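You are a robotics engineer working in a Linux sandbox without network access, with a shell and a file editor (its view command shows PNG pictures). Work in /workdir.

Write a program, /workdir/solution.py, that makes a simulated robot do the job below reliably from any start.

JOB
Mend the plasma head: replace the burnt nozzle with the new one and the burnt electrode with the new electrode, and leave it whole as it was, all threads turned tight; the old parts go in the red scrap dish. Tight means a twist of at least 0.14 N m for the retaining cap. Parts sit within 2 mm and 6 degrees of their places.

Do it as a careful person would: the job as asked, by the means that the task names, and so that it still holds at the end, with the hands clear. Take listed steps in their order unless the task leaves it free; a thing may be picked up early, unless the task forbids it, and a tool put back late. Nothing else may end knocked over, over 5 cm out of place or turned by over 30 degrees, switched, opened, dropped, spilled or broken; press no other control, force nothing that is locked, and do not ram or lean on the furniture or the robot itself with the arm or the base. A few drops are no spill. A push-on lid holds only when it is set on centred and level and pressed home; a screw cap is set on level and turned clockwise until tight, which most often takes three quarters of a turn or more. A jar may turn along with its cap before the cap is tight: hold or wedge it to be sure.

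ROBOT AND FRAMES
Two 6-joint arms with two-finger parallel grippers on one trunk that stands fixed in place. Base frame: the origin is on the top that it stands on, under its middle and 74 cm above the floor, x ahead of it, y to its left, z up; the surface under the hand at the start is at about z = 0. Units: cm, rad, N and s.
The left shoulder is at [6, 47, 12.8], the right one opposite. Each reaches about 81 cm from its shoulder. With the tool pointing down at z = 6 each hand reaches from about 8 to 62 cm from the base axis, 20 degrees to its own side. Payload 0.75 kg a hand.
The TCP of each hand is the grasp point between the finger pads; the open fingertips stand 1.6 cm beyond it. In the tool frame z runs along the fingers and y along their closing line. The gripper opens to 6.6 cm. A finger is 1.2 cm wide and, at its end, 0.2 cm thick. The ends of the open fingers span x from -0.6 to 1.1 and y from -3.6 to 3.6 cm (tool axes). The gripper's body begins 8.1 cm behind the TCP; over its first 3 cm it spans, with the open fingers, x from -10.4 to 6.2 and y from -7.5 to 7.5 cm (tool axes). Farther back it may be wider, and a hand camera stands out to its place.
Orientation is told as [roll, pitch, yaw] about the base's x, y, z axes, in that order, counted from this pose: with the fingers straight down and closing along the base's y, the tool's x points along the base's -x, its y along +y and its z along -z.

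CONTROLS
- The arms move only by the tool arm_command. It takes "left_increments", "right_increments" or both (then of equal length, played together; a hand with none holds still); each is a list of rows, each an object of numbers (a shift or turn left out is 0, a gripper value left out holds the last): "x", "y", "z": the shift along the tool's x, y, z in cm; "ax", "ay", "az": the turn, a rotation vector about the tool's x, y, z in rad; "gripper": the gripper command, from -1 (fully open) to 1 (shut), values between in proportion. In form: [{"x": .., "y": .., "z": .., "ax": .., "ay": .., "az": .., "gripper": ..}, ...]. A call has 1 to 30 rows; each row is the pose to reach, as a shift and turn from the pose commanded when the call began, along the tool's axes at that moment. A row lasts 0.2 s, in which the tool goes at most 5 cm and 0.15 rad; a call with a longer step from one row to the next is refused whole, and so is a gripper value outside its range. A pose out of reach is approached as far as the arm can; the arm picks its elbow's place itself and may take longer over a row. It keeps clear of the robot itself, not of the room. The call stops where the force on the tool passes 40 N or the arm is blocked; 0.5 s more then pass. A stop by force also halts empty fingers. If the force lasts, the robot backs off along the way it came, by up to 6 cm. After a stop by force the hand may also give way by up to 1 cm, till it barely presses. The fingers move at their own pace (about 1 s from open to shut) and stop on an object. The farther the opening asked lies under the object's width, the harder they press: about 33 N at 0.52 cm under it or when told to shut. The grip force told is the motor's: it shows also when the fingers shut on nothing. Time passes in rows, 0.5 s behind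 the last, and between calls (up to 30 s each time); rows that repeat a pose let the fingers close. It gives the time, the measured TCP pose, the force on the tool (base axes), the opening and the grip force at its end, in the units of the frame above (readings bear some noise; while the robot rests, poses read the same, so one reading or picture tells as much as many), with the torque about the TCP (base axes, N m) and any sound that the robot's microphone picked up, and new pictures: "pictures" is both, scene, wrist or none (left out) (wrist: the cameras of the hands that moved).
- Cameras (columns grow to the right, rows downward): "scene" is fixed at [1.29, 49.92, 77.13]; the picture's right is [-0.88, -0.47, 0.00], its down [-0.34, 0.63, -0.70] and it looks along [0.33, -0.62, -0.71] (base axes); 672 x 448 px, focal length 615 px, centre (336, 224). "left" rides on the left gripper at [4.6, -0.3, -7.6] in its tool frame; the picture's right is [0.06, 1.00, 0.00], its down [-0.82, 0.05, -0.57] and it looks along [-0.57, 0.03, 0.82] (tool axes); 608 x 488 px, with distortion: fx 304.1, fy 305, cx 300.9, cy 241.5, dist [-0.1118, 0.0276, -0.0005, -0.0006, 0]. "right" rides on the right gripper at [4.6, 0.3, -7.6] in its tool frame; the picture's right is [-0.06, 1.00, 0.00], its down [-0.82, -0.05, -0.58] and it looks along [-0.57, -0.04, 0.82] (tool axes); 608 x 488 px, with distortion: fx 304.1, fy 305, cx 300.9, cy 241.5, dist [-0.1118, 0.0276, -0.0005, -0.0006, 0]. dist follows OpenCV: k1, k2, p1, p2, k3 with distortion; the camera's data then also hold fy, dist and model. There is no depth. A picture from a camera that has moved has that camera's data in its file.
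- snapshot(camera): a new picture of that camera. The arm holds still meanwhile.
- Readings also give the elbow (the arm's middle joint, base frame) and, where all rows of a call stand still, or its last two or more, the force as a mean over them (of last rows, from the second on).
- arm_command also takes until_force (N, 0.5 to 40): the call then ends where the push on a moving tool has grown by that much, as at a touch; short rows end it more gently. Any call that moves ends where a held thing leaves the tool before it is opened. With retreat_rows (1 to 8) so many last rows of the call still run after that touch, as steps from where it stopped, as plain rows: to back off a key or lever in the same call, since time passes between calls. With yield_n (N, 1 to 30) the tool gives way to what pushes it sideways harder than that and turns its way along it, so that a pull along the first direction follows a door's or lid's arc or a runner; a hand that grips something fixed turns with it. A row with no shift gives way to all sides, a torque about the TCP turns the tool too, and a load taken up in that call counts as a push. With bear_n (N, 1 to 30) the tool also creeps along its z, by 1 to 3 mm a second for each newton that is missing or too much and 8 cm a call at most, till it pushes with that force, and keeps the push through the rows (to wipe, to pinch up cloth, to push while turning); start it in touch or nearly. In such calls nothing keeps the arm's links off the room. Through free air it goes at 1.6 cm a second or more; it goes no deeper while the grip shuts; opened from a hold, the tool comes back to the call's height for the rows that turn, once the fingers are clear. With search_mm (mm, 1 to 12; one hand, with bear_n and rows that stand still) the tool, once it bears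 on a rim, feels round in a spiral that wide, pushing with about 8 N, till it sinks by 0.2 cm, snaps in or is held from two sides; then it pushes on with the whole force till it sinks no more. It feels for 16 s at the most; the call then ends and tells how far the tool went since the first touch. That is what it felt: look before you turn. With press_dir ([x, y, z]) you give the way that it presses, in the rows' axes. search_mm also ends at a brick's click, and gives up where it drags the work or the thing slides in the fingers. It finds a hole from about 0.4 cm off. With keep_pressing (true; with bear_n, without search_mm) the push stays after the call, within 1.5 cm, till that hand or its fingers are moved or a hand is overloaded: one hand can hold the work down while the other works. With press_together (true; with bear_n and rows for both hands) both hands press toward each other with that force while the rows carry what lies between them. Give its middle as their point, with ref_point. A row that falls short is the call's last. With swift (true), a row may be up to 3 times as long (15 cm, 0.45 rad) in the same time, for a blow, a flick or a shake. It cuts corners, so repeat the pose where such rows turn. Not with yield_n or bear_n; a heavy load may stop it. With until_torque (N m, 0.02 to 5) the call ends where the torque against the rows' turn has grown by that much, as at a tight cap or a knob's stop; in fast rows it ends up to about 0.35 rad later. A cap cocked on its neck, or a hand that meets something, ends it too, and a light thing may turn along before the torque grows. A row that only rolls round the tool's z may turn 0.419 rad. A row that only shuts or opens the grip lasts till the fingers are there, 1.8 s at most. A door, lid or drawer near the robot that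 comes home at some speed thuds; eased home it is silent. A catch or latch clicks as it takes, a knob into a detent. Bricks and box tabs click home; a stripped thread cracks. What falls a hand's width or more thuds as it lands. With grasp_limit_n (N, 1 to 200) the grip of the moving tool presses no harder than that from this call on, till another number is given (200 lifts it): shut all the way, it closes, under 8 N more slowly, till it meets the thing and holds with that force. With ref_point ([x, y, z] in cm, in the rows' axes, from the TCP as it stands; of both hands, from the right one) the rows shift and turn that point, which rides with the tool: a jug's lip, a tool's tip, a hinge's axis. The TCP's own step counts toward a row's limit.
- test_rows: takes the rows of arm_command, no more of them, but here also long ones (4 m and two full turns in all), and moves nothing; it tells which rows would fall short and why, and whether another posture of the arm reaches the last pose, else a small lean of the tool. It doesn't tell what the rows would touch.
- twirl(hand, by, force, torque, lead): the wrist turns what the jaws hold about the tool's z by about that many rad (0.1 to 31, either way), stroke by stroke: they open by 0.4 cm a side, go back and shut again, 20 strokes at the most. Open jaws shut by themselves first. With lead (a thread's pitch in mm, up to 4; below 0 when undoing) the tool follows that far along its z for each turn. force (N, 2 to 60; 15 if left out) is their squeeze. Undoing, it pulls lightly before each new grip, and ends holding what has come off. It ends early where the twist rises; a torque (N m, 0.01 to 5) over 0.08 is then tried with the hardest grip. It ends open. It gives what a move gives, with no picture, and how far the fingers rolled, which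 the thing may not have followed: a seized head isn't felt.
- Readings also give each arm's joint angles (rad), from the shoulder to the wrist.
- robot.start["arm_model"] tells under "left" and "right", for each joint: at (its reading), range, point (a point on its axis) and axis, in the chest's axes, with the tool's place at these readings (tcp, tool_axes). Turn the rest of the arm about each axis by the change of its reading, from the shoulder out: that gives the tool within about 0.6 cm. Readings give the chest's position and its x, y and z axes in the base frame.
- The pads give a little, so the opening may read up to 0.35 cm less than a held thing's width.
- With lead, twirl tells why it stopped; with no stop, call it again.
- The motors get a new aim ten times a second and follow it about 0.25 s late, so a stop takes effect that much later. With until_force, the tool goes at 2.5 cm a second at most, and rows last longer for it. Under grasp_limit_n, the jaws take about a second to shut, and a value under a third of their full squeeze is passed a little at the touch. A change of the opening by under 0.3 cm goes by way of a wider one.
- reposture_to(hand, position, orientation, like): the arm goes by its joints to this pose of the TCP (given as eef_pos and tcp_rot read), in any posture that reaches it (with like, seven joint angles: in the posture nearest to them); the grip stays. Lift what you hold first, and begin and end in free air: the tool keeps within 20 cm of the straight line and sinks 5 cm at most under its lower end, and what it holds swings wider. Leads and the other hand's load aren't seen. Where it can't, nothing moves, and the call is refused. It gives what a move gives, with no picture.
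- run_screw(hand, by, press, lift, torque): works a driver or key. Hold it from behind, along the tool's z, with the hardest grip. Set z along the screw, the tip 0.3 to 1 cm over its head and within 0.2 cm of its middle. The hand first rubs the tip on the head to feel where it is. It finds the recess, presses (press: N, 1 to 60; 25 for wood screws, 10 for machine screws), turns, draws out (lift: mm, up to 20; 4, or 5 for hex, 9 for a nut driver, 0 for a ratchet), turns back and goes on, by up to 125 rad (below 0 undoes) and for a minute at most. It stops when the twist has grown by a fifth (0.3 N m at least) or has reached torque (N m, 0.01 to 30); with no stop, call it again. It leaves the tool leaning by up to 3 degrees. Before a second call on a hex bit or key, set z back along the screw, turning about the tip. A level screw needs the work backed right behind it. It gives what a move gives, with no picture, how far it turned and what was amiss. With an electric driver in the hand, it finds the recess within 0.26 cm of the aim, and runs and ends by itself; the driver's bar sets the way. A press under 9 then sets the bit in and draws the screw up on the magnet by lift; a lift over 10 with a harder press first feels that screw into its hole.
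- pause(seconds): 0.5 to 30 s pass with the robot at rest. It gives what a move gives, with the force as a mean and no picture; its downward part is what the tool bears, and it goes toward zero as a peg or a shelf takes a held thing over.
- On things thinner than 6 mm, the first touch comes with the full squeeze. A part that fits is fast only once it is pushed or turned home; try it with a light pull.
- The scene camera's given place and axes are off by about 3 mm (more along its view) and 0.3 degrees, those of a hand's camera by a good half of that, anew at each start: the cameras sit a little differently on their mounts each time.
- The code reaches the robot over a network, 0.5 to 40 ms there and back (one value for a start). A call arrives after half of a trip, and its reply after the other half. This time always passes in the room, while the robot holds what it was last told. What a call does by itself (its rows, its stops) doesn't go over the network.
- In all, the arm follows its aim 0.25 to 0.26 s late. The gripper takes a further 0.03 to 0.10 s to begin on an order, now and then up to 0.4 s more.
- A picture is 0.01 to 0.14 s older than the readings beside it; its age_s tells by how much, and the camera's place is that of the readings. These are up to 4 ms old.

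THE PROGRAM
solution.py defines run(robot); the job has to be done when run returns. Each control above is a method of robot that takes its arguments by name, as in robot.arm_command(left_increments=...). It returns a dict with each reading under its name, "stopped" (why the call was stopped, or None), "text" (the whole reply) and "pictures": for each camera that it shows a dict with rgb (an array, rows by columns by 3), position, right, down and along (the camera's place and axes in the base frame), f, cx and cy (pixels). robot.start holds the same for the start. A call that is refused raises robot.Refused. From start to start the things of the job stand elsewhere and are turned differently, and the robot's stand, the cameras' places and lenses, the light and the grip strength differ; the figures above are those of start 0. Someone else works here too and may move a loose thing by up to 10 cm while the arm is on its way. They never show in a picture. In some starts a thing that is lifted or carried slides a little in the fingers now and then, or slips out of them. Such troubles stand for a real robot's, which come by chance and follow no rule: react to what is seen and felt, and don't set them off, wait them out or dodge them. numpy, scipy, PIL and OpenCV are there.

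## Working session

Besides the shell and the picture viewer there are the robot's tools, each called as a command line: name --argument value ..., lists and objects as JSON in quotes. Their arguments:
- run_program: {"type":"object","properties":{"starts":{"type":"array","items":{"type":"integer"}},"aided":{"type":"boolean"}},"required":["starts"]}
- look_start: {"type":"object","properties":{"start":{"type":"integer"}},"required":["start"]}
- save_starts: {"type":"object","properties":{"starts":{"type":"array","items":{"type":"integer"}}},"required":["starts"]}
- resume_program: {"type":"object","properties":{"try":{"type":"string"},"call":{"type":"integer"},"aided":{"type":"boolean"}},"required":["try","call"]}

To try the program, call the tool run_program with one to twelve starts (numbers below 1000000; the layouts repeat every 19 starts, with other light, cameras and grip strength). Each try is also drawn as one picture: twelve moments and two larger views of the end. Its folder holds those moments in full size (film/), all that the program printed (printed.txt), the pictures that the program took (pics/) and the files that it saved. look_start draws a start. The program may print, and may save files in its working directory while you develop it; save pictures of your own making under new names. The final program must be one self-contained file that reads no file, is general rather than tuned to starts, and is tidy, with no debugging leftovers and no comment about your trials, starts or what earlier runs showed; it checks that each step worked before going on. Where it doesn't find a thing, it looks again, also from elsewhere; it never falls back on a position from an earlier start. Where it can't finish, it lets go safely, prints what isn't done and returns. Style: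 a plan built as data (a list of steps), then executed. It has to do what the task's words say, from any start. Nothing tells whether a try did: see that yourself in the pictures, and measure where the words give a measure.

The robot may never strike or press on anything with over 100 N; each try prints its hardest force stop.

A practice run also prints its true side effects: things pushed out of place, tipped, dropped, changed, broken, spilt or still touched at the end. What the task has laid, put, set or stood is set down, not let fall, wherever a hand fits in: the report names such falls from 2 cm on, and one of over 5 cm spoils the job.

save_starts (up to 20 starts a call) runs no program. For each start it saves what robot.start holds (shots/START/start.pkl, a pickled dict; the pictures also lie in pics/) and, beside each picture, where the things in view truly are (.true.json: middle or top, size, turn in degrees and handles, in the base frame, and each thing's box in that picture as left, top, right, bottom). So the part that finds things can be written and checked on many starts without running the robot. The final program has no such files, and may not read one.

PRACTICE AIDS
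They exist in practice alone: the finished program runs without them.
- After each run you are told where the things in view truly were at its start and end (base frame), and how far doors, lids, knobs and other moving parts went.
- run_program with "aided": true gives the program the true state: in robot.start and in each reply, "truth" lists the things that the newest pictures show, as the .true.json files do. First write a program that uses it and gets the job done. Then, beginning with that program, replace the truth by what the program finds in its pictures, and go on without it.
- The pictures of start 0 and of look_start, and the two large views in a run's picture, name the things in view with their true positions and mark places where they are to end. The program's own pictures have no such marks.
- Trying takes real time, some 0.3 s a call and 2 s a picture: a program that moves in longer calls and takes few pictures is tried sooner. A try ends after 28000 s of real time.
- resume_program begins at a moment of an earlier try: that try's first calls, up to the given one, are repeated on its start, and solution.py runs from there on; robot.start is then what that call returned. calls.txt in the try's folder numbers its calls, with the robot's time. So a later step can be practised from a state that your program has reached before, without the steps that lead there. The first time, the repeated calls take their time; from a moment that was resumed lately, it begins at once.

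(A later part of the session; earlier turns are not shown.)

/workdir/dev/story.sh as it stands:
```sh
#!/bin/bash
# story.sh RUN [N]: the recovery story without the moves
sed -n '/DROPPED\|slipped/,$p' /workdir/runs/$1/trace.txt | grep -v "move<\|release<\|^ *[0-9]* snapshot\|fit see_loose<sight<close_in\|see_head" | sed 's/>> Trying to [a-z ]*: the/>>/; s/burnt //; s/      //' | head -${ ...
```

```bash
cd /workdir && cat dev/x_dish.py; cat dev/trace.py; for k in 71 61 62; do echo == $k; dev/story.sh 031_start$k 60; done
```

```text
# ---- experiment: drop the burnt parts into the dish and recover them
def _drop(bench, part, beyond, state):
    rng=np.random.default_rng(int(abs(bench.head.position[0])*1000)+len(part.name)+state['k'])
    if not state.get('done'):
        part.fumbles=0
        plan=fetch(bench,part,lambda:dish_spot(bench,part,beyond)); arm=plan.arm
        mid=bench.dish.position; way=heading(bearing(bench.head.position,mid)+rng.uniform(-.3,.3))
        at=mid+way*rng.uniform(-6,1)+np.cross(UP,way)*rng.uniform(-3,3)+rng.uniform(9,16)*UP
        bring(arm,plan.leaving,at-3*way+UP)
        g=arm.tool; path=stepped(g,shifted(g,5*way),2.5,.1); aims=arm._lead(path)[0]
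        rows=[]
        for aim in aims:
            st=inverse(arm.aim)@aim; rows.append(dict(zip(("x","y","z","ax","ay","az"),np.r_[st[:3,3],turn_of(st[:3,:3])].round(5).tolist()))); rows[-1]['gripper']=1-2*(part.width+1)/WIDE_OPEN
        part.place=shifted(arm.tool@arm.grip,3*way); arm.held=arm.grip=None
        arm._take(arm.robot.arm_command(**{arm.side+'_increments':rows})); arm.aim=aims[-1]
        part.was_dropped,part.fumbles,state['done']=True,0,1
        raise Missing(part,'DROPPED')
    _w('   STATE',part.name,'fumbles',part.fumbles,'lying',part.is_lying,'in dish frame',carry(inverse(bench.dish.place),part.middle),'axis',bench.dish.place[:3,:3].T@part.place[:3,2])
    scrap(bench,part,beyond)
    _w('   RESULT',part.name,'dropped' if part.was_dropped else 'OK')
def _plan(bench):
    return [Step('survey',survey),Step('unscrew',unscrew_cap),Step('cap',set_cap_aside)]+[Step('drop '+p.name,_drop,(p,b,{'k':k})) for p,b in ((bench.burnt_nozzle,2.8),(bench.burnt_electrode,-1.5)) for k in range(3)]+[Step('clear',clear_hands)]
_carry_out=carry_out
def carry_out(bench, step):
    ok=_carry_out(bench,step)
    if not ok: _w('   RESULT FAILED')
    return ok


# ---- dev tracing (not part of the final program)
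import pickle as _pk, sys as _sys, time as _time, traceback as _tb, os as _os
_run, _fit, _plan = run, fit, make_plan
_LOG=[]; _F=None; _ST={'truth':{},'clock':0,'n':0}
np.set_printoptions(suppress=True,linewidth=250,precision=2)
def _changed(n,t):
    v=(t['centre'],t['tilt'],t.get('turn') if n.startswith('plasma') else 0); old=_ST.get(n); _ST[n]=v; return v!=old
def _w(*a): print(*a,file=_F); _F.flush()
def _who(depth=2,n=4):
    f=_sys._getframe(depth); out=[]
    while f and len(out)<n:
        if f.f_code.co_name not in('_send','<lambda>','run','_run','call','<listcomp>','act'): out.append(f.f_code.co_name)
        f=f.f_back
    return '<'.join(out)
class _Robot:
    def __init__(s,r): s._r=r; s.start=r.start; s.Refused=r.Refused
    def __getattr__(s,name):
        def call(**k):
            o=getattr(s._r,name)(**k); _ST['n']+=1
            _LOG.append((name,k,{a:b for a,b in o.items() if a!='pictures'}))
            _ST['clock']=o.get('clock',_ST['clock'])
            if name=='arm_command':
                h='left' if 'left_increments' in k else 'right'
                extra=[l for l in o['text'].split('\n') if not l.startswith(('clock','left','right','chest'))]
                _w('%3d t%.0f %s n%d'%(_ST['n'],o['clock'],h[0],len(k[h+'_increments'])),_who(),np.array(o[h+'_eef_pos']),'F',o[h+'_wrist_force'],'Tz',o[h+'_ft_torque'][2],'w',o[h+'_gripper_width'],*extra)
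            elif name=='snapshot':
                _ST['truth']={t['name']:t for t in o.get('truth',[]) if 'centre' in t}
                _w('%3d snapshot'%_ST['n'],k['camera'],' '.join('%s%s/%s'%(''.join(x[0] for x in n.split()),t['centre'],t['tilt']) for n,t in _ST['truth'].items() if n.startswith(('new','burnt','ret','swirl','plasma')) and _changed(n,t)).replace(', ',','))
            return o
        return call
def fit(shape,guess,sights,pivot,spread,span=0,frame=np.eye(3)):
    r=_fit(shape,guess,sights,pivot,spread,span,frame); who=_who(2,3).replace('_fit_bare_head<','')
    if 'search' not in who and ('fitted' not in who or 'see_mounted' in who or 'rough' in who):
        _w('      fit',who,'%.2f/%d'%(r.share,r.count),'at',r.place[:3,3],'tilt %.1f'%np.degrees(tilt_of(r.place)),'moved',carry(r.place@inverse(guess),pivot)-pivot)
        v,ob=sights[0]; _ST.setdefault('fits',[]).append((_ST['n'],who,marks_of(v,shape,r.place,pivot,ob).pixels.astype(np.float32),r.place,v.camera))
    return r
_see_held=Bench.see_held
def _sh(self,arm,view):
    t=_time.process_time(); g0=arm.grip; ok=_see_held(self,arm,view); part=arm.held; ob=self.obstacles(part,arm)
    m=marks_of(view,part.shape,part.place,part.position,ob); off,w=edge_offsets(view,m,1) if len(m.pixels) else (np.zeros(1),np.zeros(1))
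    tr=_ST['truth'].get(part.name); th=_ST['truth'].get('plasma head'); c=carry(part.place,part.shape.height/2*UP)
    _w('      held',ok,'%.2f/%d'%(np.mean((abs(off)<1)&(w>.15)),len(off)),'foot-head',part.position-self.head.position,'tilt %.1f'%np.degrees(tilt_of(part.place)),'slid',inverse(arm.grip)[:3,:3]@(PINCH-arm.grip[:3,3]),
       *(('ERR',c-self.head.position-np.array(tr['centre'])+np.array(th['centre'])*[1,1,0],tr['tilt']) if tr and th else ()),'%.1fs'%(_time.process_time()-t))
    _ST.setdefault('fits',[]).append((_ST['n'],'see_held<'+_who(2,1),m.pixels.astype(np.float32),part.place,view.camera,arm.tool,g0,arm.opening,self.head.place))
    return ok
Bench.see_held=_sh
_see_mounted=Bench.see_mounted
def _sm(self,arm,part,view,**k):
    ok=_see_mounted(self,arm,part,view,**k); o=self.mounted.get(part); who=_who(2,2)
    _w('      mounted' if who.startswith('sight') else '   seated',part.name,ok,o[:3,3],'tilt %.1f'%np.degrees(tilt_of(o)),who); return ok
Bench.see_mounted=_sm
_spot=Bench.spot
def _sp(self,view,thing,arm=None):
    t=_time.process_time(); r=_spot(self,view,thing,arm); tr=_ST['truth'].get(thing.name)
    if len(thing.rests)==25 or r is None:
        _w('      spot',thing.name,*(('%.2f/%d'%(r.share,r.count),'middle',carry(r.place,getattr(thing.shape,'height',0)/2*UP),'axis',r.place[:3,2]) if r else ('none',)),'TRUE',tr and (tr['centre'],tr['tilt'],tr.get('yaw')),'%.1fs'%(_time.process_time()-t))
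    if r: _ST.setdefault('fits',[]).append((_ST['n'],'spot',marks_of(view,thing.shape,r.place,r.place[:3,3],self.obstacles(thing,arm)).pixels.astype(np.float32),r.place,view.camera))
    return r
Bench.spot=_sp
def make_plan(bench):
    _ST['bench']=bench
    def wrap(step):
        def act(*a):
            _w('==',step.what); return step.action(*a)
        return step._replace(action=act)
    return [wrap(s) for s in _plan(bench)]
def run(robot):
    global _F, print
    _F=open('trace.txt','w'); _p=print
    def print(*a,**k):
        _p(*a,**k)
        if 'file' not in k: _p('>>',*a,file=_F)
    t=_time.time()
    try: _run(_Robot(robot))
    except Exception: _w(_tb.format_exc()); print(_tb.format_exc()[-700:])
    finally:
        _Robot(robot).snapshot(camera='scene')
        _pk.dump((robot.start,_LOG,_ST.get('fits')),open('log.pkl','wb')); _w('wall',_time.time()-t,'cpu',_time.process_time())
== 71
>> nozzle DROPPED.
spot nozzle 0.94/124 middle [25.85 23.77  2.42] axis [-0.  0.  1.] TRUE ([25.9, 23.8, 2.4], 0, -93.0) 1.2s
fit see_loose<trace<find_again 0.89/132 at [25.36 26.44  0.01] tilt 0.3 moved [ 0.   -0.01 -0.01]
fit see_loose<trace<find_again 0.90/133 at [25.36 26.45  0.02] tilt 0.2 moved [-0.58 -1.35  0.08]
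spot nozzle 0.94/120 middle [25.85 23.82  2.41] axis [-0.  0.  1.] TRUE ([25.9, 23.8, 2.4], 0, -93.0) 1.2s
fit see_loose<trace<find_again 0.93/120 at [25.86 23.82  0.41] tilt 0.5 moved [-0.    0.    0.02]
fit see_loose<trace<find_again 0.93/120 at [25.85 23.82  0.42] tilt 0.5 moved [-0.    0.06  0.02]
== drop nozzle
   STATE nozzle fumbles 0 lying False in dish frame [ 0.09 -2.67  2.4 ] axis [-0.  0.  1.]
spot nozzle 0.87/110 middle [25.91 23.89  2.59] axis [-0.01  0.    1.  ] TRUE ([25.9, 23.8, 2.4], 0, -93.0) 1.9s
fit see_loose<sight<approach 0.90/110 at [25.92 23.89  0.63] tilt 0.8 moved [0.   0.01 0.06]
fit see_loose<sight<approach 0.90/110 at [25.92 23.89  0.6 ] tilt 0.7 moved [0.07 0.07 0.19]
 92 t143 l n5 shut<shut_on<grasp<pick_up [26.01 23.65  3.54] F [0.1, 0.4, -0.5] Tz -0.01 w 2.43
fit see_loose<scrap<_drop 0.88/69 at [25.32 26.52 -0.02] tilt 0.2 moved [ 0. -0. -0.]
fit see_loose<scrap<_drop 0.88/69 at [25.32 26.51 -0.02] tilt 0.2 moved [-0.04  0.07 -0.03]
fit see_loose<scrap<_drop 0.84/64 at [25.33 26.53 -0.04] tilt 0.2 moved [ 0.01  0.02 -0.02]
fit see_loose<scrap<_drop 0.82/104 at [27.34 24.37  0.53] tilt 0.3 moved [ 0.07 -0.11  0.15]
   RESULT nozzle OK
== drop nozzle
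spot nozzle 0.91/114 middle [27.33 24.4   2.73] axis [-0.01 -0.    1.  ] TRUE ([27.3, 24.3, 2.4], 0, -70.0) 1.7s
fit see_loose<sight<approach 0.92/112 at [27.33 24.42  0.81] tilt 0.9 moved [-0.    0.01  0.09]
fit see_loose<sight<approach 0.90/113 at [27.34 24.41  0.75] tilt 0.5 moved [-0.01  0.04  0.21]
115 t167 l n5 shut<shut_on<grasp<pick_up [27.48 24.2   3.57] F [-0.6, -0.1, 0.1] Tz 0.01 w 2.43
119 t173 l n2 _drop<carry_out<carry_out<<module> [26.25 22.37 20.04] F [5.9, -6.4, 2.7] Tz 0.01 w 3.54 heard: thud
>> nozzle DROPPED.
spot nozzle 0.83/89 middle [29.25 18.77  2.02] axis [-0. -0.  1.] TRUE ([29.3, 18.8, 2.0], 0, -69.0) 1.5s
fit see_loose<trace<find_again 0.91/133 at [25.33 26.57 -0.03] tilt 0.2 moved [ 0. -0. -0.]
fit see_loose<trace<find_again 0.91/133 at [25.33 26.58 -0.04] tilt 0.2 moved [0.   0.04 0.  ]
spot nozzle 0.81/92 middle [29.29 18.67  2.05] axis [-0. -0.  1.] TRUE ([29.3, 18.8, 2.0], 0, -69.0) 1.4s
fit see_loose<trace<find_again 0.83/94 at [29.29 18.69  0.08] tilt 0.4 moved [-0.    0.02  0.05]
fit see_loose<trace<find_again 0.82/93 at [29.29 18.68  0.07] tilt 0.4 moved [ 0.03 -0.09  0.07]
== drop nozzle
   STATE nozzle fumbles 0 lying False in dish frame [ 2.72 -8.4   2.1 ] axis [-0.01 -0.    1.  ]
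spot nozzle 0.87/93 middle [29.32 18.81  2.06] axis [-0.  0.  1.] TRUE ([29.3, 18.8, 2.0], 0, -69.0) 1.9s
fit see_loose<sight<approach 0.90/96 at [29.32 18.8   0.07] tilt 0.5 moved [ 0.   -0.01  0.02]
fit see_loose<sight<approach 0.89/94 at [29.33 18.81  0.08] tilt 0.5 moved [ 0.04  0.12 -0.  ]
135 t194 l n5 shut<shut_on<grasp<pick_up [29.3  18.55  3.  ] F [-0.6, 1.6, 0.3] Tz 0.0 w 2.45
fit see_loose<scrap<_drop 0.90/70 at [25.31 26.54 -0.03] tilt 0.2 moved [-0. -0.  0.]
fit see_loose<scrap<_drop 0.90/70 at [25.31 26.54 -0.03] tilt 0.2 moved [-0.02 -0.04  0.01]
fit see_loose<scrap<_drop 0.84/63 at [25.33 26.56 -0.04] tilt 0.2 moved [ 0.03  0.02 -0.01]
fit see_loose<scrap<_drop 0.90/114 at [27.15 24.52  0.56] tilt 0.4 moved [-0.12  0.    0.19]
   RESULT nozzle OK
== drop nozzle
spot nozzle 0.88/111 middle [27.13 24.52  2.73] axis [-0.01 -0.    1.  ] TRUE ([27.1, 24.5, 2.4], 0, -26.0) 1.6s
fit see_loose<sight<approach 0.90/111 at [27.14 24.53  0.79] tilt 0.8 moved [-0.    0.01  0.08]
fit see_loose<sight<approach 0.87/110 at [27.14 24.52  0.74] tilt 0.5 moved [-0.01  0.01  0.18]
156 t219 l n5 shut<shut_on<grasp<pick_up [27.26 24.31  3.54] F [0.6, 0.4, 0.5] Tz -0.01 w 2.4
160 t226 l n2 _drop<carry_out<carry_out<<module> [27.86 26.23 13.23] F [7.8, -6.4, 1.1] Tz 0.01 w 3.5
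>> nozzle DROPPED.
spot nozzle 0.62/75 middle [21.61 21.98  1.83] axis [ 0.95  0.28 -0.13] TRUE ([21.7, 21.9, 1.7], 97, -84.0) 1.8s
spot nozzle 0.74/105 middle [21.73 21.94  2.24] axis [ 0.97  0.23 -0.12] TRUE ([21.7, 21.9, 1.7], 97, -84.0) 1.5s
fit see_loose<trace<find_again 0.89/131 at [25.13 26.39  0.09] tilt 0.2 moved [0.   0.   0.01]
fit see_loose<trace<find_again 0.89/131 at [25.14 26.39  0.09] tilt 0.2 moved [-0.2  -0.17  0.13]
spot nozzle 0.70/85 middle [21.76 21.83  1.87] axis [ 0.97  0.22 -0.13] TRUE ([21.7, 21.9, 1.7], 97, -84.0) 1.3s
fit see_loose<trace<find_again 0.76/91 at [19.79 21.44  2.26] tilt 97.3 moved [-0.02  0.05  0.13]
fit see_loose<trace<find_again 0.80/92 at [19.72 21.51  2.58] tilt 96.9 moved [-0.06  0.03  0.1 ]
== drop nozzle
   STATE nozzle fumbles 0 lying True in dish frame [-4.04 -3.9   2.26] axis [ 0.99  0.09 -0.12]
spot nozzle 0.85/98 middle [21.67 21.87  1.94] axis [ 0.97  0.23 -0.12] TRUE ([21.7, 21.9, 1.7], 97, -84.0) 2.0s
fit see_loose<sight<approach 0.83/96 at [19.7  21.42  2.23] tilt 96.8 moved [-0.02  0.01  0.04]
== 61
>> nozzle DROPPED.
spot nozzle 0.95/124 middle [31.38 24.75  2.3 ] axis [-0.  0.  1.] TRUE ([31.3, 24.7, 2.4], 0, -86.0) 1.3s
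fit see_loose<trace<find_again 0.91/134 at [31.61 27.51 -0.13] tilt 0.0 moved [ 0. -0. -0.]
fit see_loose<trace<find_again 0.91/134 at [31.61 27.51 -0.13] tilt 0.2 moved [ 0.22 -0.38 -0.02]
spot nozzle 0.94/121 middle [31.4 24.9  2.3] axis [-0.01 -0.    1.  ] TRUE ([31.3, 24.7, 2.4], 0, -86.0) 1.3s
fit see_loose<trace<find_again 0.95/120 at [31.43 24.9   0.28] tilt 1.1 moved [ 0.01 -0.   -0.01]
fit see_loose<trace<find_again 0.94/120 at [31.43 24.9   0.26] tilt 0.9 moved [ 0.05  0.16 -0.02]
== drop nozzle
   STATE nozzle fumbles 0 lying False in dish frame [ 0.19 -2.61  2.43] axis [-0.02 -0.    1.  ]
spot nozzle 0.78/102 middle [31.41 24.81  2.45] axis [-0.  0.  1.] TRUE ([31.3, 24.7, 2.4], 0, -86.0) 1.6s
fit see_loose<sight<approach 0.78/102 at [31.42 24.81  0.45] tilt 0.4 moved [0.01 0.   0.02]
fit see_loose<sight<approach 0.79/104 at [31.43 24.81  0.43] tilt 0.5 moved [-0.   -0.09  0.15]
 95 t141 l n5 shut<shut_on<grasp<pick_up [31.4  24.49  3.43] F [-2.7, 3.0, 0.0] Tz 0.05 w 2.4
fit see_loose<scrap<_drop 0.93/64 at [31.63 27.58 -0.17] tilt 0.1 moved [ 0. -0. -0.]
fit see_loose<scrap<_drop 0.93/64 at [31.63 27.58 -0.17] tilt 0.1 moved [ 0.01  0.07 -0.04]
fit see_loose<scrap<_drop 0.87/54 at [31.64 27.57 -0.3 ] tilt 0.1 moved [ 0.01 -0.01 -0.13]
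fit see_loose<scrap<_drop 0.84/113 at [33.98 25.79  0.43] tilt 0.4 moved [ 0.1  -0.09  0.33]
   RESULT nozzle OK
== drop nozzle
spot nozzle 0.90/111 middle [33.93 25.81  2.58] axis [-0. -0.  1.] TRUE ([34.0, 25.7, 2.4], 0, -22.0) 1.8s
fit see_loose<sight<approach 0.88/111 at [33.93 25.82  0.59] tilt 0.4 moved [-0.    0.01  0.03]
fit see_loose<sight<approach 0.90/111 at [33.94 25.81  0.54] tilt 0.4 moved [-0.04  0.02  0.11]
116 t167 l n5 shut<shut_on<grasp<pick_up [34.18 25.68  3.56] F [-0.1, 0.6, 0.2] Tz 0.06 w 2.39
120 t175 l n2 _drop<carry_out<carry_out<<module> [29.78 28.11 13.91] F [8.2, -6.0, 1.3] Tz 0.05 w 3.51 heard: thud
>> nozzle DROPPED.
spot nozzle 0.81/102 middle [29.   23.27  2.38] axis [-0.01 -0.    1.  ] TRUE ([29.0, 23.2, 2.4], 0, -2.0) 1.2s
fit see_loose<trace<find_again 0.90/130 at [31.7  27.48 -0.15] tilt 0.1 moved [ 0.  0. -0.]
fit see_loose<trace<find_again 0.91/131 at [31.71 27.48 -0.15] tilt 0.1 moved [ 0.06 -0.09  0.15]
spot nozzle 0.79/99 middle [28.99 23.37  2.4 ] axis [-0.01 -0.    1.  ] TRUE ([29.0, 23.2, 2.4], 0, -2.0) 1.6s
fit see_loose<trace<find_again 0.79/99 at [29.01 23.37  0.4 ] tilt 0.9 moved [0.01 0.   0.02]
fit see_loose<trace<find_again 0.80/101 at [29.02 23.37  0.38] tilt 0.8 moved [0.01 0.1  0.02]
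== drop nozzle
   STATE nozzle fumbles 0 lying False in dish frame [-4.48  2.06  2.56] axis [-0.    0.01  1.  ]
spot nozzle none TRUE ([29.0, 23.2, 2.4], 0, -2.0) 0.0s
fit see_loose<sight<approach 0.68/89 at [29.12 23.31  0.46] tilt 1.2 moved [ 0.1  -0.06  0.07]
138 t197 l n5 shut<shut_on<grasp<pick_up [29.09 23.12  3.61] F [-4.6, 4.8, 0.0] Tz 0.04 w 2.35
fit see_loose<scrap<_drop 0.93/64 at [31.63 27.56 -0.18] tilt 0.1 moved [ 0. -0. -0.]
fit see_loose<scrap<_drop 0.93/64 at [31.63 27.56 -0.18] tilt 0.0 moved [-0.07  0.08 -0.02]
fit see_loose<scrap<_drop 0.90/54 at [31.63 27.59 -0.39] tilt 0.0 moved [ 0.    0.03 -0.22]
fit see_loose<scrap<_drop 0.87/117 at [33.99 25.86  0.38] tilt 0.3 moved [ 0.16 -0.07  0.34]
   RESULT nozzle OK
== drop nozzle
spot nozzle 0.90/113 middle [33.93 25.9   2.54] axis [-0. -0.  1.] TRUE ([34.0, 25.8, 2.4], 0, 68.0) 1.5s
fit see_loose<sight<approach 0.90/113 at [33.93 25.92  0.53] tilt 0.3 moved [-0.    0.    0.01]
fit see_loose<sight<approach 0.90/112 at [33.94 25.92  0.49] tilt 0.5 moved [-0.05  0.06  0.11]
158 t222 l n5 shut<shut_on<grasp<pick_up [34.22 25.63  3.51] F [-1.2, 0.7, -0.4] Tz 0.05 w 2.4
162 t227 l n2 _drop<carry_out<carry_out<<module> [32.8  28.98 15.67] F [8.1, -5.8, 2.2] Tz 0.02 w 3.48 heard: thud
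>> nozzle DROPPED.
spot nozzle 0.94/121 middle [31.81 25.08  2.36] axis [-0.01  0.    1.  ] TRUE ([31.8, 25.0, 2.4], 0, 88.0) 1.3s
fit see_loose<trace<find_again 0.89/132 at [31.63 27.54 -0.16] tilt 0.2 moved [-0. -0. -0.]
fit see_loose<trace<find_again 0.90/133 at [31.63 27.54 -0.18] tilt 0.2 moved [ 0.   -0.05  0.22]
spot nozzle 0.96/120 middle [31.81 25.23  2.33] axis [-0.01  0.    1.  ] TRUE ([31.8, 25.0, 2.4], 0, 88.0) 1.3s
fit see_loose<trace<find_again 0.96/121 at [31.83 25.23  0.31] tilt 0.9 moved [ 0.01 -0.   -0.  ]
fit see_loose<trace<find_again 0.96/121 at [31.83 25.23  0.32] tilt 0.9 moved [ 0.01  0.15 -0.02]
== drop nozzle
   STATE nozzle fumbles 0 lying False in dish frame [-2.26 -0.52  2.5 ] axis [-0.    0.02  1.  ]
spot nozzle 0.87/109 middle [31.81 25.13  2.44] axis [-0.01  0.    1.  ] TRUE ([31.8, 25.0, 2.4], 0, 88.0) 1.7s
fit see_loose<sight<approach 0.87/110 at [31.83 25.13  0.45] tilt 0.8 moved [0.   0.   0.03]
fit see_loose<sight<approach 0.88/110 at [31.83 25.12  0.44] tilt 0.8 moved [-0.   -0.1   0.13]
177 t247 l n5 shut<shut_on<grasp<pick_up [31.79 24.78  3.38] F [2.1, -3.0, 0.0] Tz 0.0 w 2.41
== 62
>> nozzle DROPPED.
spot nozzle 0.77/111 middle [22.3   5.37  1.23] axis [ 0.84  0.53 -0.13] TRUE ([21.8, 5.4, 1.3], 97, -56.0) 1.0s
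== drop nozzle
   STATE nozzle fumbles 0 lying True in dish frame [ -5.   -12.85   1.33] axis [ 0.91  0.39 -0.11]
spot nozzle 0.87/130 middle [22.16  5.3   1.28] axis [ 0.85  0.51 -0.13] TRUE ([21.8, 5.4, 1.3], 97, -56.0) 1.5s
fit see_loose<sight<approach 0.87/130 at [20.45  4.26  1.55] tilt 97.7 moved [-0.   -0.    0.01]
fit see_loose<sight<approach 0.87/130 at [20.45  4.26  1.54] tilt 97.5 moved [-0.16 -0.04  0.05]
102 t150 l n5 shut<shut_on<grasp<pick_up [21.55  5.04  2.23] F [3.2, -8.1, 1.4] Tz -0.02 w 2.69
fit see_loose<scrap<_drop 0.89/64 at [25.82 19.25 -0.  ] tilt 0.1 moved [-0.  0.  0.]
fit see_loose<scrap<_drop 0.89/64 at [25.82 19.26 -0.01] tilt 0.4 moved [0.64 0.42 0.28]
fit see_loose<scrap<_drop 0.94/45 at [25.71 19.26 -0.03] tilt 0.2 moved [-0.11  0.01 -0.03]
fit see_loose<scrap<_drop 0.86/128 at [27.83 15.07  2.07] tilt 97.6 moved [ 0.06 -0.19  0.1 ]
   RESULT nozzle OK
== drop nozzle
spot nozzle 0.87/129 middle [27.42 17.04  1.73] axis [-0.22  0.97 -0.13] TRUE ([27.0, 17.0, 1.7], 97, 17.0) 1.5s
fit see_loose<sight<approach 0.86/128 at [27.87 15.09  2.  ] tilt 97.5 moved [-0.    0.    0.01]
fit see_loose<sight<approach 0.87/129 at [27.87 15.1   2.02] tilt 97.7 moved [ 0.04  0.03 -0.05]
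127 t180 l n5 shut<shut_on<grasp<pick_up [27.42 16.36  2.73] F [1.5, -1.9, 0.4] Tz 0.0 w 2.72
131 t186 l n2 _drop<carry_out<carry_out<<module> [25.74 21.65 14.19] F [4.6, -7.6, 3.4] Tz 0.09 w 3.49 heard: thud
>> nozzle DROPPED.
spot nozzle 0.99/150 middle [28.01 18.01  1.68] axis [-0.27  0.95 -0.13] TRUE ([27.4, 18.0, 1.7], 97, 18.0) 1.1s
fit see_loose<trace<find_again 0.90/133 at [25.87 19.24  0.  ] tilt 0.2 moved [ 0. -0. -0.]
fit see_loose<trace<find_again 0.90/133 at [25.87 19.24  0.01] tilt 0.2 moved [ 0.16 -0.03  0.04]
spot nozzle 1.00/145 middle [27.98 18.1   1.76] axis [-0.26  0.96 -0.13] TRUE ([27.4, 18.0, 1.7], 97, 18.0) 1.0s
fit see_loose<trace<find_again 1.00/146 at [28.51 16.18  2.05] tilt 97.6 moved [-0.    0.01  0.03]
fit see_loose<trace<find_again 1.00/145 at [28.52 16.17  2.  ] tilt 97.5 moved [-0.05  0.08  0.05]
== drop nozzle
   STATE nozzle fumbles 0 lying True in dish frame [-1.45 -1.92  1.78] axis [ 0.99  0.11 -0.13]
spot nozzle 0.87/130 middle [27.83 17.99  1.76] axis [-0.24  0.96 -0.12] TRUE ([27.4, 18.0, 1.7], 97, 18.0) 1.5s
fit see_loose<sight<approach 0.87/130 at [28.31 16.05  2.  ] tilt 97.0 moved [ 0.    0.   -0.01]
fit see_loose<sight<approach 0.87/129 at [28.32 16.05  2.02] tilt 97.3 moved [-0.19 -0.12 -0.03]
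149 t207 l n5 shut<shut_on<grasp<pick_up [27.83 17.3   2.87] F [1.6, -2.5, 0.3] Tz 0.04 w 2.62
fit see_loose<scrap<_drop 0.92/67 at [25.8  19.26 -0.06] tilt 0.0 moved [-0.  0. -0.]
fit see_loose<scrap<_drop 0.92/67 at [25.8  19.26 -0.06] tilt 0.1 moved [-0.06  0.02 -0.06]
fit see_loose<scrap<_drop 0.90/45 at [25.73 19.26  0.02] tilt 0.2 moved [-0.07 -0.    0.08]
fit see_loose<scrap<_drop 0.89/135 at [27.93 15.04  1.97] tilt 96.7 moved [ 0.1  -0.22 -0.02]
   RESULT nozzle OK
== drop nozzle
spot nozzle none TRUE ([27.1, 17.0, 1.7], 96, 17.0) 0.0s
fit see_loose<sight<approach 0.87/130 at [27.97 15.07  1.96] tilt 96.4 moved [ 0.04  0.04 -0.01]
172 t229 l n5 shut<shut_on<grasp<pick_up [27.57 16.4   2.93] F [-1.1, 1.8, 0.8] Tz 0.03 w 2.69
176 t234 l n2 _drop<carry_out<carry_out<<module> [26.31 19.44 15.12] F [5.0, -7.7, 2.7] Tz 0.03 w 3.52 heard: thud
>> nozzle DROPPED.
spot nozzle 0.99/156 middle [28.13 23.43  1.59] axis [ 0.8   0.58 -0.13] TRUE ([27.4, 23.4, 1.7], 97, 120.0) 1.0s
fit see_loose<trace<find_again 0.91/134 at [26.14 19.01  0.02] tilt 0.8 moved [-0.   -0.01 -0.01]
fit see_loose<trace<find_again 0.91/134 at [26.13 19.02  0.03] tilt 0.8 moved [ 0.4  -0.24  0.01]
spot nozzle 0.99/155 middle [28.12 23.44  1.6 ] axis [ 0.81  0.58 -0.13] TRUE ([27.4, 23.4, 1.7], 97, 120.0) 1.0s
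fit see_loose<trace<find_again 0.99/155 at [26.5  22.27  1.82] tilt 97.3 moved [ 0.01 -0.   -0.04]
fit see_loose<trace<find_again 0.99/155 at [26.5  22.27  1.81] tilt 97.2 moved [-0.01  0.01 -0.04]
== drop nozzle
   STATE nozzle fumbles 0 lying True in dish frame [2.57 4.08 1.61] axis [ 0.88  0.46 -0.11]
spot nozzle 0.96/155 middle [28.14 23.35  2.22] axis [ 0.81  0.58 -0.13] TRUE ([27.4, 23.4, 1.7], 97, 120.0) 1.9s
fit see_loose<sight<approach 0.93/150 at [26.51 22.17  2.53] tilt 98.2 moved [ 0.   -0.02  0.05]
fit see_loose<sight<approach 0.96/155 at [26.51 22.18  2.49] tilt 97.6 moved [ 0.02 -0.09  0.67]
192 t258 l n5 shut<shut_on<grasp<pick_up [28.28 22.64  3.13] F [0.5, 0.8, -0.2] Tz -0.01 w 2.59
fit see_loose<scrap<_drop 0.88/52 at [25.99 18.89 -0.04] tilt 0.3 moved [-0.  0.  0.]
fit see_loose<scrap<_drop 0.90/52 at [26.   18.89 -0.05] tilt 0.4 moved [-0.14 -0.12 -0.07]
fit see_loose<scrap<_drop 0.79/50 at [25.8  18.82  0.04] tilt 0.7 moved [-0.2  -0.08  0.09]
fit see_loose<scrap<_drop 0.96/155 at [26.   17.7   2.09] tilt 96.9 moved [-0.37 -0.28  0.08]
   RESULT nozzle OK
```

```bash
cd /workdir && for k in 71 61 62; do echo == $k; grep -n "^>>\|RESULT\|STATE\|spot burnt electrode\|heard" runs/031_start$k/trace.txt | sed -n '/electrode/,$p' | sed 's/Trying to [a-z ]*: the//; s/burnt //; s/      //' | cut -c1-170 | head -60; done
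```

```text
== 71
354:>>  electrode DROPPED.
359:spot electrode 1.00/135 middle [35.2  22.98  0.62] axis [ 0.63  0.78 -0.  ] TRUE ([35.4, 22.9, 0.7], 90, -39.0) 0.7s
365:spot electrode 1.00/120 middle [35.31 22.95  0.68] axis [ 0.62  0.78 -0.  ] TRUE ([35.4, 22.9, 0.7], 90, -39.0) 0.6s
372:   STATE electrode fumbles 0 lying True in dish frame [-4.64 -9.85  0.78] axis [ 0.7  -0.71  0.  ]
375:spot electrode 0.97/116 middle [35.35 22.86  0.8 ] axis [ 0.63  0.78 -0.  ] TRUE ([35.4, 22.9, 0.7], 90, -39.0) 1.9s
405:   RESULT electrode OK
409:spot electrode 0.65/88 middle [23.07 28.6   1.74] axis [-0.68  0.73  0.  ] TRUE ([23.2, 28.4, 1.1], 90, -137.0) 1.6s
414:spot electrode none TRUE ([23.2, 28.4, 1.1], 90, -137.0) 0.0s
422:>>  electrode is not where it was.
427:spot electrode 0.97/132 middle [23.21 28.36  1.06] axis [ 0.67 -0.74  0.  ] TRUE ([23.2, 28.4, 1.1], 90, -137.0) 0.8s
433:spot electrode 1.00/136 middle [23.3  28.23  1.13] axis [ 0.68 -0.73 -0.  ] TRUE ([23.2, 28.4, 1.1], 90, -137.0) 0.7s
442:spot electrode 0.81/96 middle [23.15 28.49  1.38] axis [ 0.67 -0.74  0.  ] TRUE ([23.2, 28.4, 1.1], 90, -137.0) 1.1s
459:268 t368 l n2 _drop<carry_out<carry_out<<module> [27.8  28.15 18.25] F [6.4, -6.0, 3.3] Tz 0.0 w 2.3 heard: thud
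460:>>  electrode DROPPED.
465:spot electrode none TRUE ([27.8, 26.7, 1.1], 90, -137.0) 0.0s
468:spot electrode none TRUE ([27.8, 26.7, 1.1], 90, -137.0) 0.0s
471:spot electrode none TRUE ([27.8, 26.7, 1.1], 90, -137.0) 0.0s
474:spot electrode none TRUE ([27.8, 26.7, 1.1], 90, -137.0) 0.0s
478:spot electrode 0.61/74 middle [26.32 19.34  0.57] axis [0.99 0.12 0.  ] TRUE ([27.8, 26.7, 1.1], 90, -137.0) 1.7s
482:spot electrode none TRUE ([27.8, 26.7, 1.1], 90, -137.0) 0.0s
485:spot electrode none TRUE ([27.8, 26.7, 1.1], 90, -137.0) 1.9s
489:spot electrode 0.59/82 middle [27.23 25.92  1.24] axis [-0.72  0.69  0.  ] TRUE ([27.8, 26.7, 1.1], 90, -137.0) 1.3s
492:spot electrode 0.55/42 middle [31.34 21.17  1.02] axis [-0.07 -1.   -0.  ] TRUE None 1.9s
496:spot electrode none TRUE None 0.0s
500:spot electrode none TRUE ([27.8, 26.7, 1.1], 90, -137.0) 1.3s
503:spot electrode none TRUE ([27.8, 26.7, 1.1], 90, -137.0) 0.0s
506:spot electrode none TRUE None 0.0s
513:spot electrode none TRUE ([27.8, 26.7, 1.1], 90, -137.0) 0.0s
522:   STATE electrode fumbles 0 lying True in dish frame [-6.61 -0.46  0.57] axis [-0.01 -1.    0.  ]
525:>>  electrode cannot be got at.
528:spot electrode none TRUE ([27.8, 26.7, 1.1], 90, -137.0) 0.0s
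531:spot electrode none TRUE ([27.8, 26.7, 1.1], 90, -137.0) 0.0s
534:spot electrode none TRUE ([27.8, 26.7, 1.1], 90, -137.0) 0.0s
538:spot electrode 0.55/66 middle [25.76 19.14  0.63] axis [ 0.99  0.17 -0.  ] TRUE ([27.8, 26.7, 1.1], 90, -137.0) 1.7s
542:spot electrode none TRUE ([27.8, 26.7, 1.1], 90, -137.0) 0.0s
545:spot electrode none TRUE ([27.8, 26.7, 1.1], 90, -137.0) 1.8s
548:spot electrode none TRUE ([27.8, 26.7, 1.1], 90, -137.0) 0.0s
552:spot electrode 0.62/86 middle [27.34 26.06  1.18] axis [-0.75  0.67  0.  ] TRUE ([27.8, 26.7, 1.1], 90, -137.0) 1.3s
555:spot electrode none TRUE ([27.8, 26.7, 1.1], 90, -137.0) 1.7s
559:spot electrode none TRUE ([27.8, 26.7, 1.1], 90, -137.0) 0.0s
563:spot electrode none TRUE ([27.8, 26.7, 1.1], 90, -137.0) 1.0s
566:spot electrode none TRUE ([27.8, 26.7, 1.1], 90, -137.0) 0.0s
569:spot electrode none TRUE ([27.8, 26.7, 1.1], 90, -137.0) 0.0s
576:spot electrode none TRUE ([27.8, 26.7, 1.1], 90, -137.0) 0.0s
585:   STATE electrode fumbles 1 lying True in dish frame [2.75 0.04 1.12] axis [-0.62  0.78  0.01]
588:spot electrode none TRUE ([27.8, 26.7, 1.1], 90, -137.0) 2.0s
590:>>  electrode is not where it was.
595:spot electrode none TRUE ([27.8, 26.7, 1.1], 90, -137.0) 0.0s
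598:spot electrode none TRUE ([27.8, 26.7, 1.1], 90, -137.0) 0.0s
601:spot electrode none TRUE ([27.8, 26.7, 1.1], 90, -137.0) 0.0s
604:spot electrode none TRUE ([27.8, 26.7, 1.1], 90, -137.0) 0.0s
608:spot electrode 0.53/63 middle [26.27 19.37  0.65] axis [1.   0.03 0.  ] TRUE ([27.8, 26.7, 1.1], 90, -137.0) 1.7s
612:spot electrode none TRUE ([27.8, 26.7, 1.1], 90, -137.0) 1.9s
615:spot electrode none TRUE ([27.8, 26.7, 1.1], 90, -137.0) 0.0s
619:spot electrode none TRUE ([27.8, 26.7, 1.1], 90, -137.0) 1.9s
622:spot electrode 0.84/62 middle [25.55 19.62  0.61] axis [0.99 0.14 0.  ] TRUE ([27.8, 26.7, 1.1], 90, -137.0) 1.3s
629:spot electrode none TRUE ([27.8, 26.7, 1.1], 90, -137.0) 0.0s
638:   STATE electrode fumbles 1 lying True in dish frame [-0.23 -6.55  0.67] axis [ 1. -0.  0.]
641:>>  electrode cannot be got at.
644:spot electrode none TRUE ([27.8, 26.7, 1.1], 90, -137.0) 0.0s
== 61
347:>>  electrode DROPPED.
352:spot electrode 1.00/136 middle [22.14 21.34  0.8 ] axis [ 0.98 -0.2   0.  ] TRUE ([22.4, 21.1, 0.7], 90, -102.0) 1.2s
357:   STATE electrode fumbles 0 lying True in dish frame [-7.6   8.42  1.13] axis [-0.05 -1.    0.  ]
360:spot electrode 0.89/47 middle [25.4  27.24  0.7 ] axis [-0.15 -0.99  0.  ] TRUE ([22.4, 21.1, 0.7], 90, -102.0) 1.9s
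390:   RESULT electrode OK
394:spot electrode 0.73/102 middle [29.55 28.38  1.15] axis [ 1.    0.04 -0.  ] TRUE ([29.5, 28.3, 1.0], 90, -88.0) 1.3s
410:244 t333 l n2 _drop<carry_out<carry_out<<module> [31.88 25.93 15.75] F [6.1, -6.9, 2.6] Tz 0.04 w 2.3 heard: thud
411:>>  electrode DROPPED.
416:spot electrode 0.72/58 middle [ 38.9  -24.01   0.72] axis [-0.33  0.94 -0.  ] TRUE ([31.8, 26.1, 1.0], 90, -21.0) 1.3s
439:   STATE electrode fumbles 0 lying True in dish frame [-49.78 -15.2    0.93] axis [ 0.88  0.47 -0.  ]
448:spot electrode none TRUE ([31.8, 26.1, 1.0], 90, -21.0) 0.0s
450:>>  electrode is not where it was.
455:spot electrode none TRUE ([31.8, 26.1, 1.0], 90, -21.0) 0.0s
458:spot electrode none TRUE ([31.8, 26.1, 1.0], 90, -21.0) 0.0s
461:spot electrode none TRUE ([31.8, 26.1, 1.0], 90, -21.0) 0.0s
465:spot electrode none TRUE ([31.8, 26.1, 1.0], 90, -21.0) 0.0s
469:spot electrode 0.54/68 middle [29.85 20.86  0.68] axis [-1.   0.1  0. ] TRUE ([31.8, 26.1, 1.0], 90, -21.0) 1.5s
472:spot electrode none TRUE ([31.8, 26.1, 1.0], 90, -21.0) 0.0s
476:spot electrode none TRUE ([31.8, 26.1, 1.0], 90, -21.0) 0.0s
480:spot electrode 0.78/56 middle [30.7  21.    0.64] axis [-0.99  0.11  0.  ] TRUE ([31.8, 26.1, 1.0], 90, -21.0) 1.2s
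487:spot electrode none TRUE ([31.8, 26.1, 1.0], 90, -21.0) 0.0s
505:   STATE electrode fumbles 0 lying True in dish frame [-6.57 -0.18  0.62] axis [-0.02  1.   -0.  ]
508:>>  electrode cannot be got at.
511:spot electrode 0.50/56 middle [34.12 21.69  2.67] axis [-0.  0.  1.] TRUE ([31.8, 26.1, 1.0], 90, -21.0) 0.2s
514:spot electrode none TRUE ([31.8, 26.1, 1.0], 90, -21.0) 0.2s
518:spot electrode 0.61/73 middle [31.84 20.48  0.67] axis [ 0.99 -0.17 -0.  ] TRUE ([31.8, 26.1, 1.0], 90, -21.0) 1.8s
522:spot electrode none TRUE ([31.8, 26.1, 1.0], 90, -21.0) 0.0s
525:spot electrode 0.88/121 middle [31.84 26.17  1.06] axis [0.35 0.94 0.  ] TRUE ([31.8, 26.1, 1.0], 90, -21.0) 1.0s
531:spot electrode none TRUE ([31.8, 26.1, 1.0], 90, -21.0) 0.0s
547:   STATE electrode fumbles 1 lying True in dish frame [-1.41 -0.37  1.09] axis [ 0.98 -0.2   0.  ]
551:spot electrode 0.72/42 middle [33.94 21.01  1.05] axis [ 0.93 -0.36  0.  ] TRUE ([31.8, 26.1, 1.0], 90, -21.0) 1.9s
567:>>  electrode has slipped out of the fingers.
572:spot electrode none TRUE ([31.8, 26.0, 1.1], 90, -21.0) 0.0s
575:spot electrode none TRUE ([31.8, 26.0, 1.1], 90, -21.0) 0.2s
578:spot electrode 0.88/121 middle [31.8  26.09  1.07] axis [ 0.35  0.94 -0.  ] TRUE ([31.8, 26.0, 1.1], 90, -21.0) 1.1s
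584:spot electrode none TRUE ([31.8, 26.0, 1.1], 90, -21.0) 0.0s
596:   STATE electrode fumbles 0 lying True in dish frame [-1.53 -0.39  1.1 ] axis [ 0.98 -0.19  0.  ]
599:>>  electrode cannot be got at.
602:spot electrode none TRUE ([31.8, 26.0, 1.1], 90, -21.0) 0.0s
605:spot electrode none TRUE ([31.8, 26.0, 1.1], 90, -21.0) 0.2s
608:spot electrode none TRUE ([31.8, 26.0, 1.1], 90, -21.0) 0.0s
611:spot electrode 0.88/121 middle [31.8  26.11  1.07] axis [0.34 0.94 0.  ] TRUE ([31.8, 26.0, 1.1], 90, -21.0) 1.2s
617:spot electrode none TRUE ([31.8, 26.0, 1.1], 90, -21.0) 0.0s
636:   STATE electrode fumbles 1 lying True in dish frame [-1.53 -0.38  1.11] axis [ 0.98 -0.19  0.  ]
640:spot electrode 0.63/44 middle [32.2  21.55  0.94] axis [-1.    0.01 -0.  ] TRUE ([31.8, 26.0, 1.1], 90, -21.0) 1.9s
668:   RESULT electrode OK
673:spot electrode 0.88/122 middle [30.57 28.71  1.25] axis [0.62 0.79 0.  ] TRUE ([30.5, 28.5, 1.0], 90, -38.0) 1.2s
691:427 t681 l n2 _drop<carry_out<carry_out<<module> [30.92 25.25 14.12] F [7.8, -6.7, 1.8] Tz -0.02 w 2.3 heard: thud
692:>>  electrode DROPPED.
697:spot electrode 0.81/77 middle [30.1  18.93  0.66] axis [0.16 0.99 0.  ] TRUE ([30.0, 19.2, 1.8], 130, 30.0) 1.1s
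703:spot electrode 0.80/77 middle [30.28 18.45  0.64] axis [-0.12 -0.99  0.  ] TRUE ([30.0, 19.2, 1.8], 130, 30.0) 1.2s
710:   STATE electrode fumbles 0 lying True in dish frame [-8.88 -0.39  0.53] axis [1.   0.04 0.  ]
713:spot electrode none TRUE ([30.0, 19.2, 1.8], 130, 30.0) 1.8s
715:>>  electrode is not where it was.
720:spot electrode 0.83/76 middle [30.3 19.3  0.6] axis [0.11 0.99 0.  ] TRUE ([30.0, 19.2, 1.8], 130, 30.0) 1.4s
726:spot electrode 0.80/73 middle [30.26 18.99  0.66] axis [ 0.11  0.99 -0.  ] TRUE ([30.0, 19.2, 1.8], 130, 30.0) 1.1s
730:   STATE electrode fumbles 0 lying True in dish frame [ 0.   -8.85  0.63] axis [-0.05  1.    0.  ]
733:spot electrode none TRUE ([30.0, 19.2, 1.8], 130, 30.0) 1.6s
735:>>  electrode is not where it was.
740:spot electrode 0.80/74 middle [30.31 19.29  0.61] axis [ 0.12  0.99 -0.  ] TRUE ([30.0, 19.2, 1.8], 130, 30.0) 1.3s
== 62
347:>>  electrode DROPPED.
352:spot electrode 0.96/131 middle [24.88 14.08  1.17] axis [-0.96  0.29  0.  ] TRUE ([24.3, 14.0, 1.0], 90, -106.0) 0.7s
358:spot electrode 1.00/129 middle [24.94 13.96  1.05] axis [-0.96  0.28 -0.  ] TRUE ([24.3, 14.0, 1.0], 90, -106.0) 0.7s
365:   STATE electrode fumbles 0 lying True in dish frame [-1.93 -4.76  1.12] axis [-0.91  0.42 -0.  ]
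368:spot electrode none TRUE ([24.3, 14.0, 1.0], 90, -106.0) 0.0s
397:>>  electrode is not where it was.
402:spot electrode none TRUE ([25.0, 19.1, 1.0], 90, -180.0) 0.0s
405:spot electrode none TRUE ([25.0, 19.1, 1.0], 90, -180.0) 0.0s
409:spot electrode 0.58/70 middle [26.38 13.82  0.71] axis [0.99 0.14 0.  ] TRUE ([25.0, 19.1, 1.0], 90, -180.0) 1.6s
413:spot electrode none TRUE ([25.0, 19.1, 1.0], 90, -180.0) 0.0s
416:spot electrode 0.67/62 middle [28.31 13.7   2.73] axis [-0. -0.  1.] TRUE ([25.0, 19.1, 1.0], 90, -180.0) 0.2s
419:spot electrode none TRUE ([25.0, 19.1, 1.0], 90, -180.0) 0.0s
423:spot electrode 0.63/90 middle [30.42 15.33  2.68] axis [-0. -0.  1.] TRUE ([25.0, 19.1, 1.0], 90, -180.0) 1.0s
426:spot electrode 0.80/110 middle [25.3  12.29  0.72] axis [0.98 0.19 0.  ] TRUE ([25.0, 19.1, 1.0], 90, -180.0) 0.9s
433:spot electrode none TRUE ([25.0, 19.1, 1.0], 90, -180.0) 0.0s
442:   STATE electrode fumbles 0 lying True in dish frame [-1.85 -6.12  0.67] axis [1.   0.01 0.01]
445:>>  electrode cannot be got at.
448:spot electrode none TRUE ([25.0, 19.1, 1.0], 90, -180.0) 0.0s
452:spot electrode 0.48/65 middle [27.   11.88  0.65] axis [-1.    0.05 -0.  ] TRUE ([25.0, 19.1, 1.0], 90, -180.0) 1.6s
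456:spot electrode none TRUE ([25.0, 19.1, 1.0], 90, -180.0) 0.0s
459:spot electrode none TRUE ([25.0, 19.1, 1.0], 90, -180.0) 0.0s
462:spot electrode none TRUE ([25.0, 19.1, 1.0], 90, -180.0) 0.0s
466:spot electrode 0.67/92 middle [24.8  12.25  0.62] axis [-0.97 -0.23 -0.  ] TRUE ([25.0, 19.1, 1.0], 90, -180.0) 1.4s
470:spot electrode none TRUE ([25.0, 19.1, 1.0], 90, -180.0) 0.1s
474:spot electrode none TRUE ([25.0, 19.1, 1.0], 90, -180.0) 1.0s
478:spot electrode none TRUE ([25.0, 19.1, 1.0], 90, -180.0) 0.0s
481:spot electrode 0.79/108 middle [25.43 25.55  0.46] axis [0.99 0.16 0.  ] TRUE ([25.0, 19.1, 1.0], 90, -180.0) 0.8s
487:spot electrode none TRUE ([25.0, 19.1, 1.0], 90, -180.0) 0.2s
489:>>  electrode is not where it was.
492:spot electrode 0.48/66 middle [25.03 23.95  0.63] axis [ 0.99  0.14 -0.  ] TRUE ([25.0, 19.1, 1.0], 90, -180.0) 1.3s
495:spot electrode none TRUE ([25.0, 19.1, 1.0], 90, -180.0) 0.0s
498:spot electrode none TRUE ([25.0, 19.1, 1.0], 90, -180.0) 0.0s
502:spot electrode none TRUE ([25.0, 19.1, 1.0], 90, -180.0) 1.5s
506:spot electrode 0.75/103 middle [25.18 25.58  0.49] axis [0.99 0.14 0.  ] TRUE ([25.0, 19.1, 1.0], 90, -180.0) 1.0s
512:spot electrode none TRUE ([25.0, 19.1, 1.0], 90, -180.0) 0.2s
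515:   STATE electrode fumbles 1 lying True in dish frame [-0.15  5.21  0.63] axis [ 1.   -0.    0.01]
516:   RESULT electrode OK
520:>>  electrode cannot be got at.
523:spot electrode 0.60/82 middle [24.45 23.89  0.61] axis [-0.99 -0.13  0.  ] TRUE ([25.0, 19.1, 1.0], 90, -180.0) 1.4s
526:spot electrode none TRUE ([25.0, 19.1, 1.0], 90, -180.0) 0.0s
529:spot electrode none TRUE ([25.0, 19.1, 1.0], 90, -180.0) 0.0s
533:spot electrode none TRUE ([25.0, 19.1, 1.0], 90, -180.0) 1.6s
537:spot electrode 0.79/109 middle [24.99 25.56  0.59] axis [-0.99 -0.15 -0.  ] TRUE ([25.0, 19.1, 1.0], 90, -180.0) 0.7s
543:spot electrode 0.88/64 middle [ 29.99 -24.62   0.77] axis [-0.21  0.98  0.  ] TRUE ([25.0, 19.1, 1.0], 90, -180.0) 0.7s
555:spot electrode 0.60/81 middle [25.84 19.82  0.85] axis [-0.  1. -0.] TRUE ([25.0, 19.1, 1.0], 90, -180.0) 0.9s
561:spot electrode none TRUE ([25.0, 19.1, 1.0], 90, -180.0) 0.0s
576:>>  electrode has slipped out of the fingers.
581:spot electrode 0.96/131 middle [24.45 19.63  1.15] axis [-0.01  1.    0.  ] TRUE ([23.7, 19.5, 1.1], 90, 2.0) 0.7s
587:spot electrode 1.00/137 middle [24.45 19.55  1.1 ] axis [-0.02  1.    0.  ] TRUE ([23.7, 19.5, 1.1], 90, 2.0) 0.8s
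596:spot electrode 0.73/102 middle [24.16 19.53  1.08] axis [0.01 1.   0.  ] TRUE ([23.7, 19.5, 1.1], 90, 2.0) 1.8s
610:385 t632 l n2 _drop<carry_out<carry_out<<module> [28.27 21.35 15.48] F [4.8, -7.9, 1.8] Tz 0.06 w 2.3 heard: thud
611:>>  electrode DROPPED.
616:spot electrode none TRUE ([29.2, 16.9, 1.1], 90, -173.0) 0.0s
619:spot electrode none TRUE ([29.2, 16.9, 1.1], 90, -173.0) 0.0s
623:spot electrode 0.79/52 middle [26.86 12.17  0.66] axis [ 0.99  0.14 -0.  ] TRUE ([29.2, 16.9, 1.1], 90, -173.0) 1.5s
630:spot electrode none TRUE ([29.2, 16.9, 1.1], 90, -173.0) 0.0s
632:>>  electrode is not where it was.
635:spot electrode none TRUE ([29.2, 16.9, 1.1], 90, -173.0) 0.0s
639:spot electrode 0.74/55 middle [25.6  11.96  0.64] axis [-0.99 -0.17  0.  ] TRUE ([29.2, 16.9, 1.1], 90, -173.0) 1.2s
646:spot electrode none TRUE ([29.2, 16.9, 1.1], 90, -173.0) 0.0s
```

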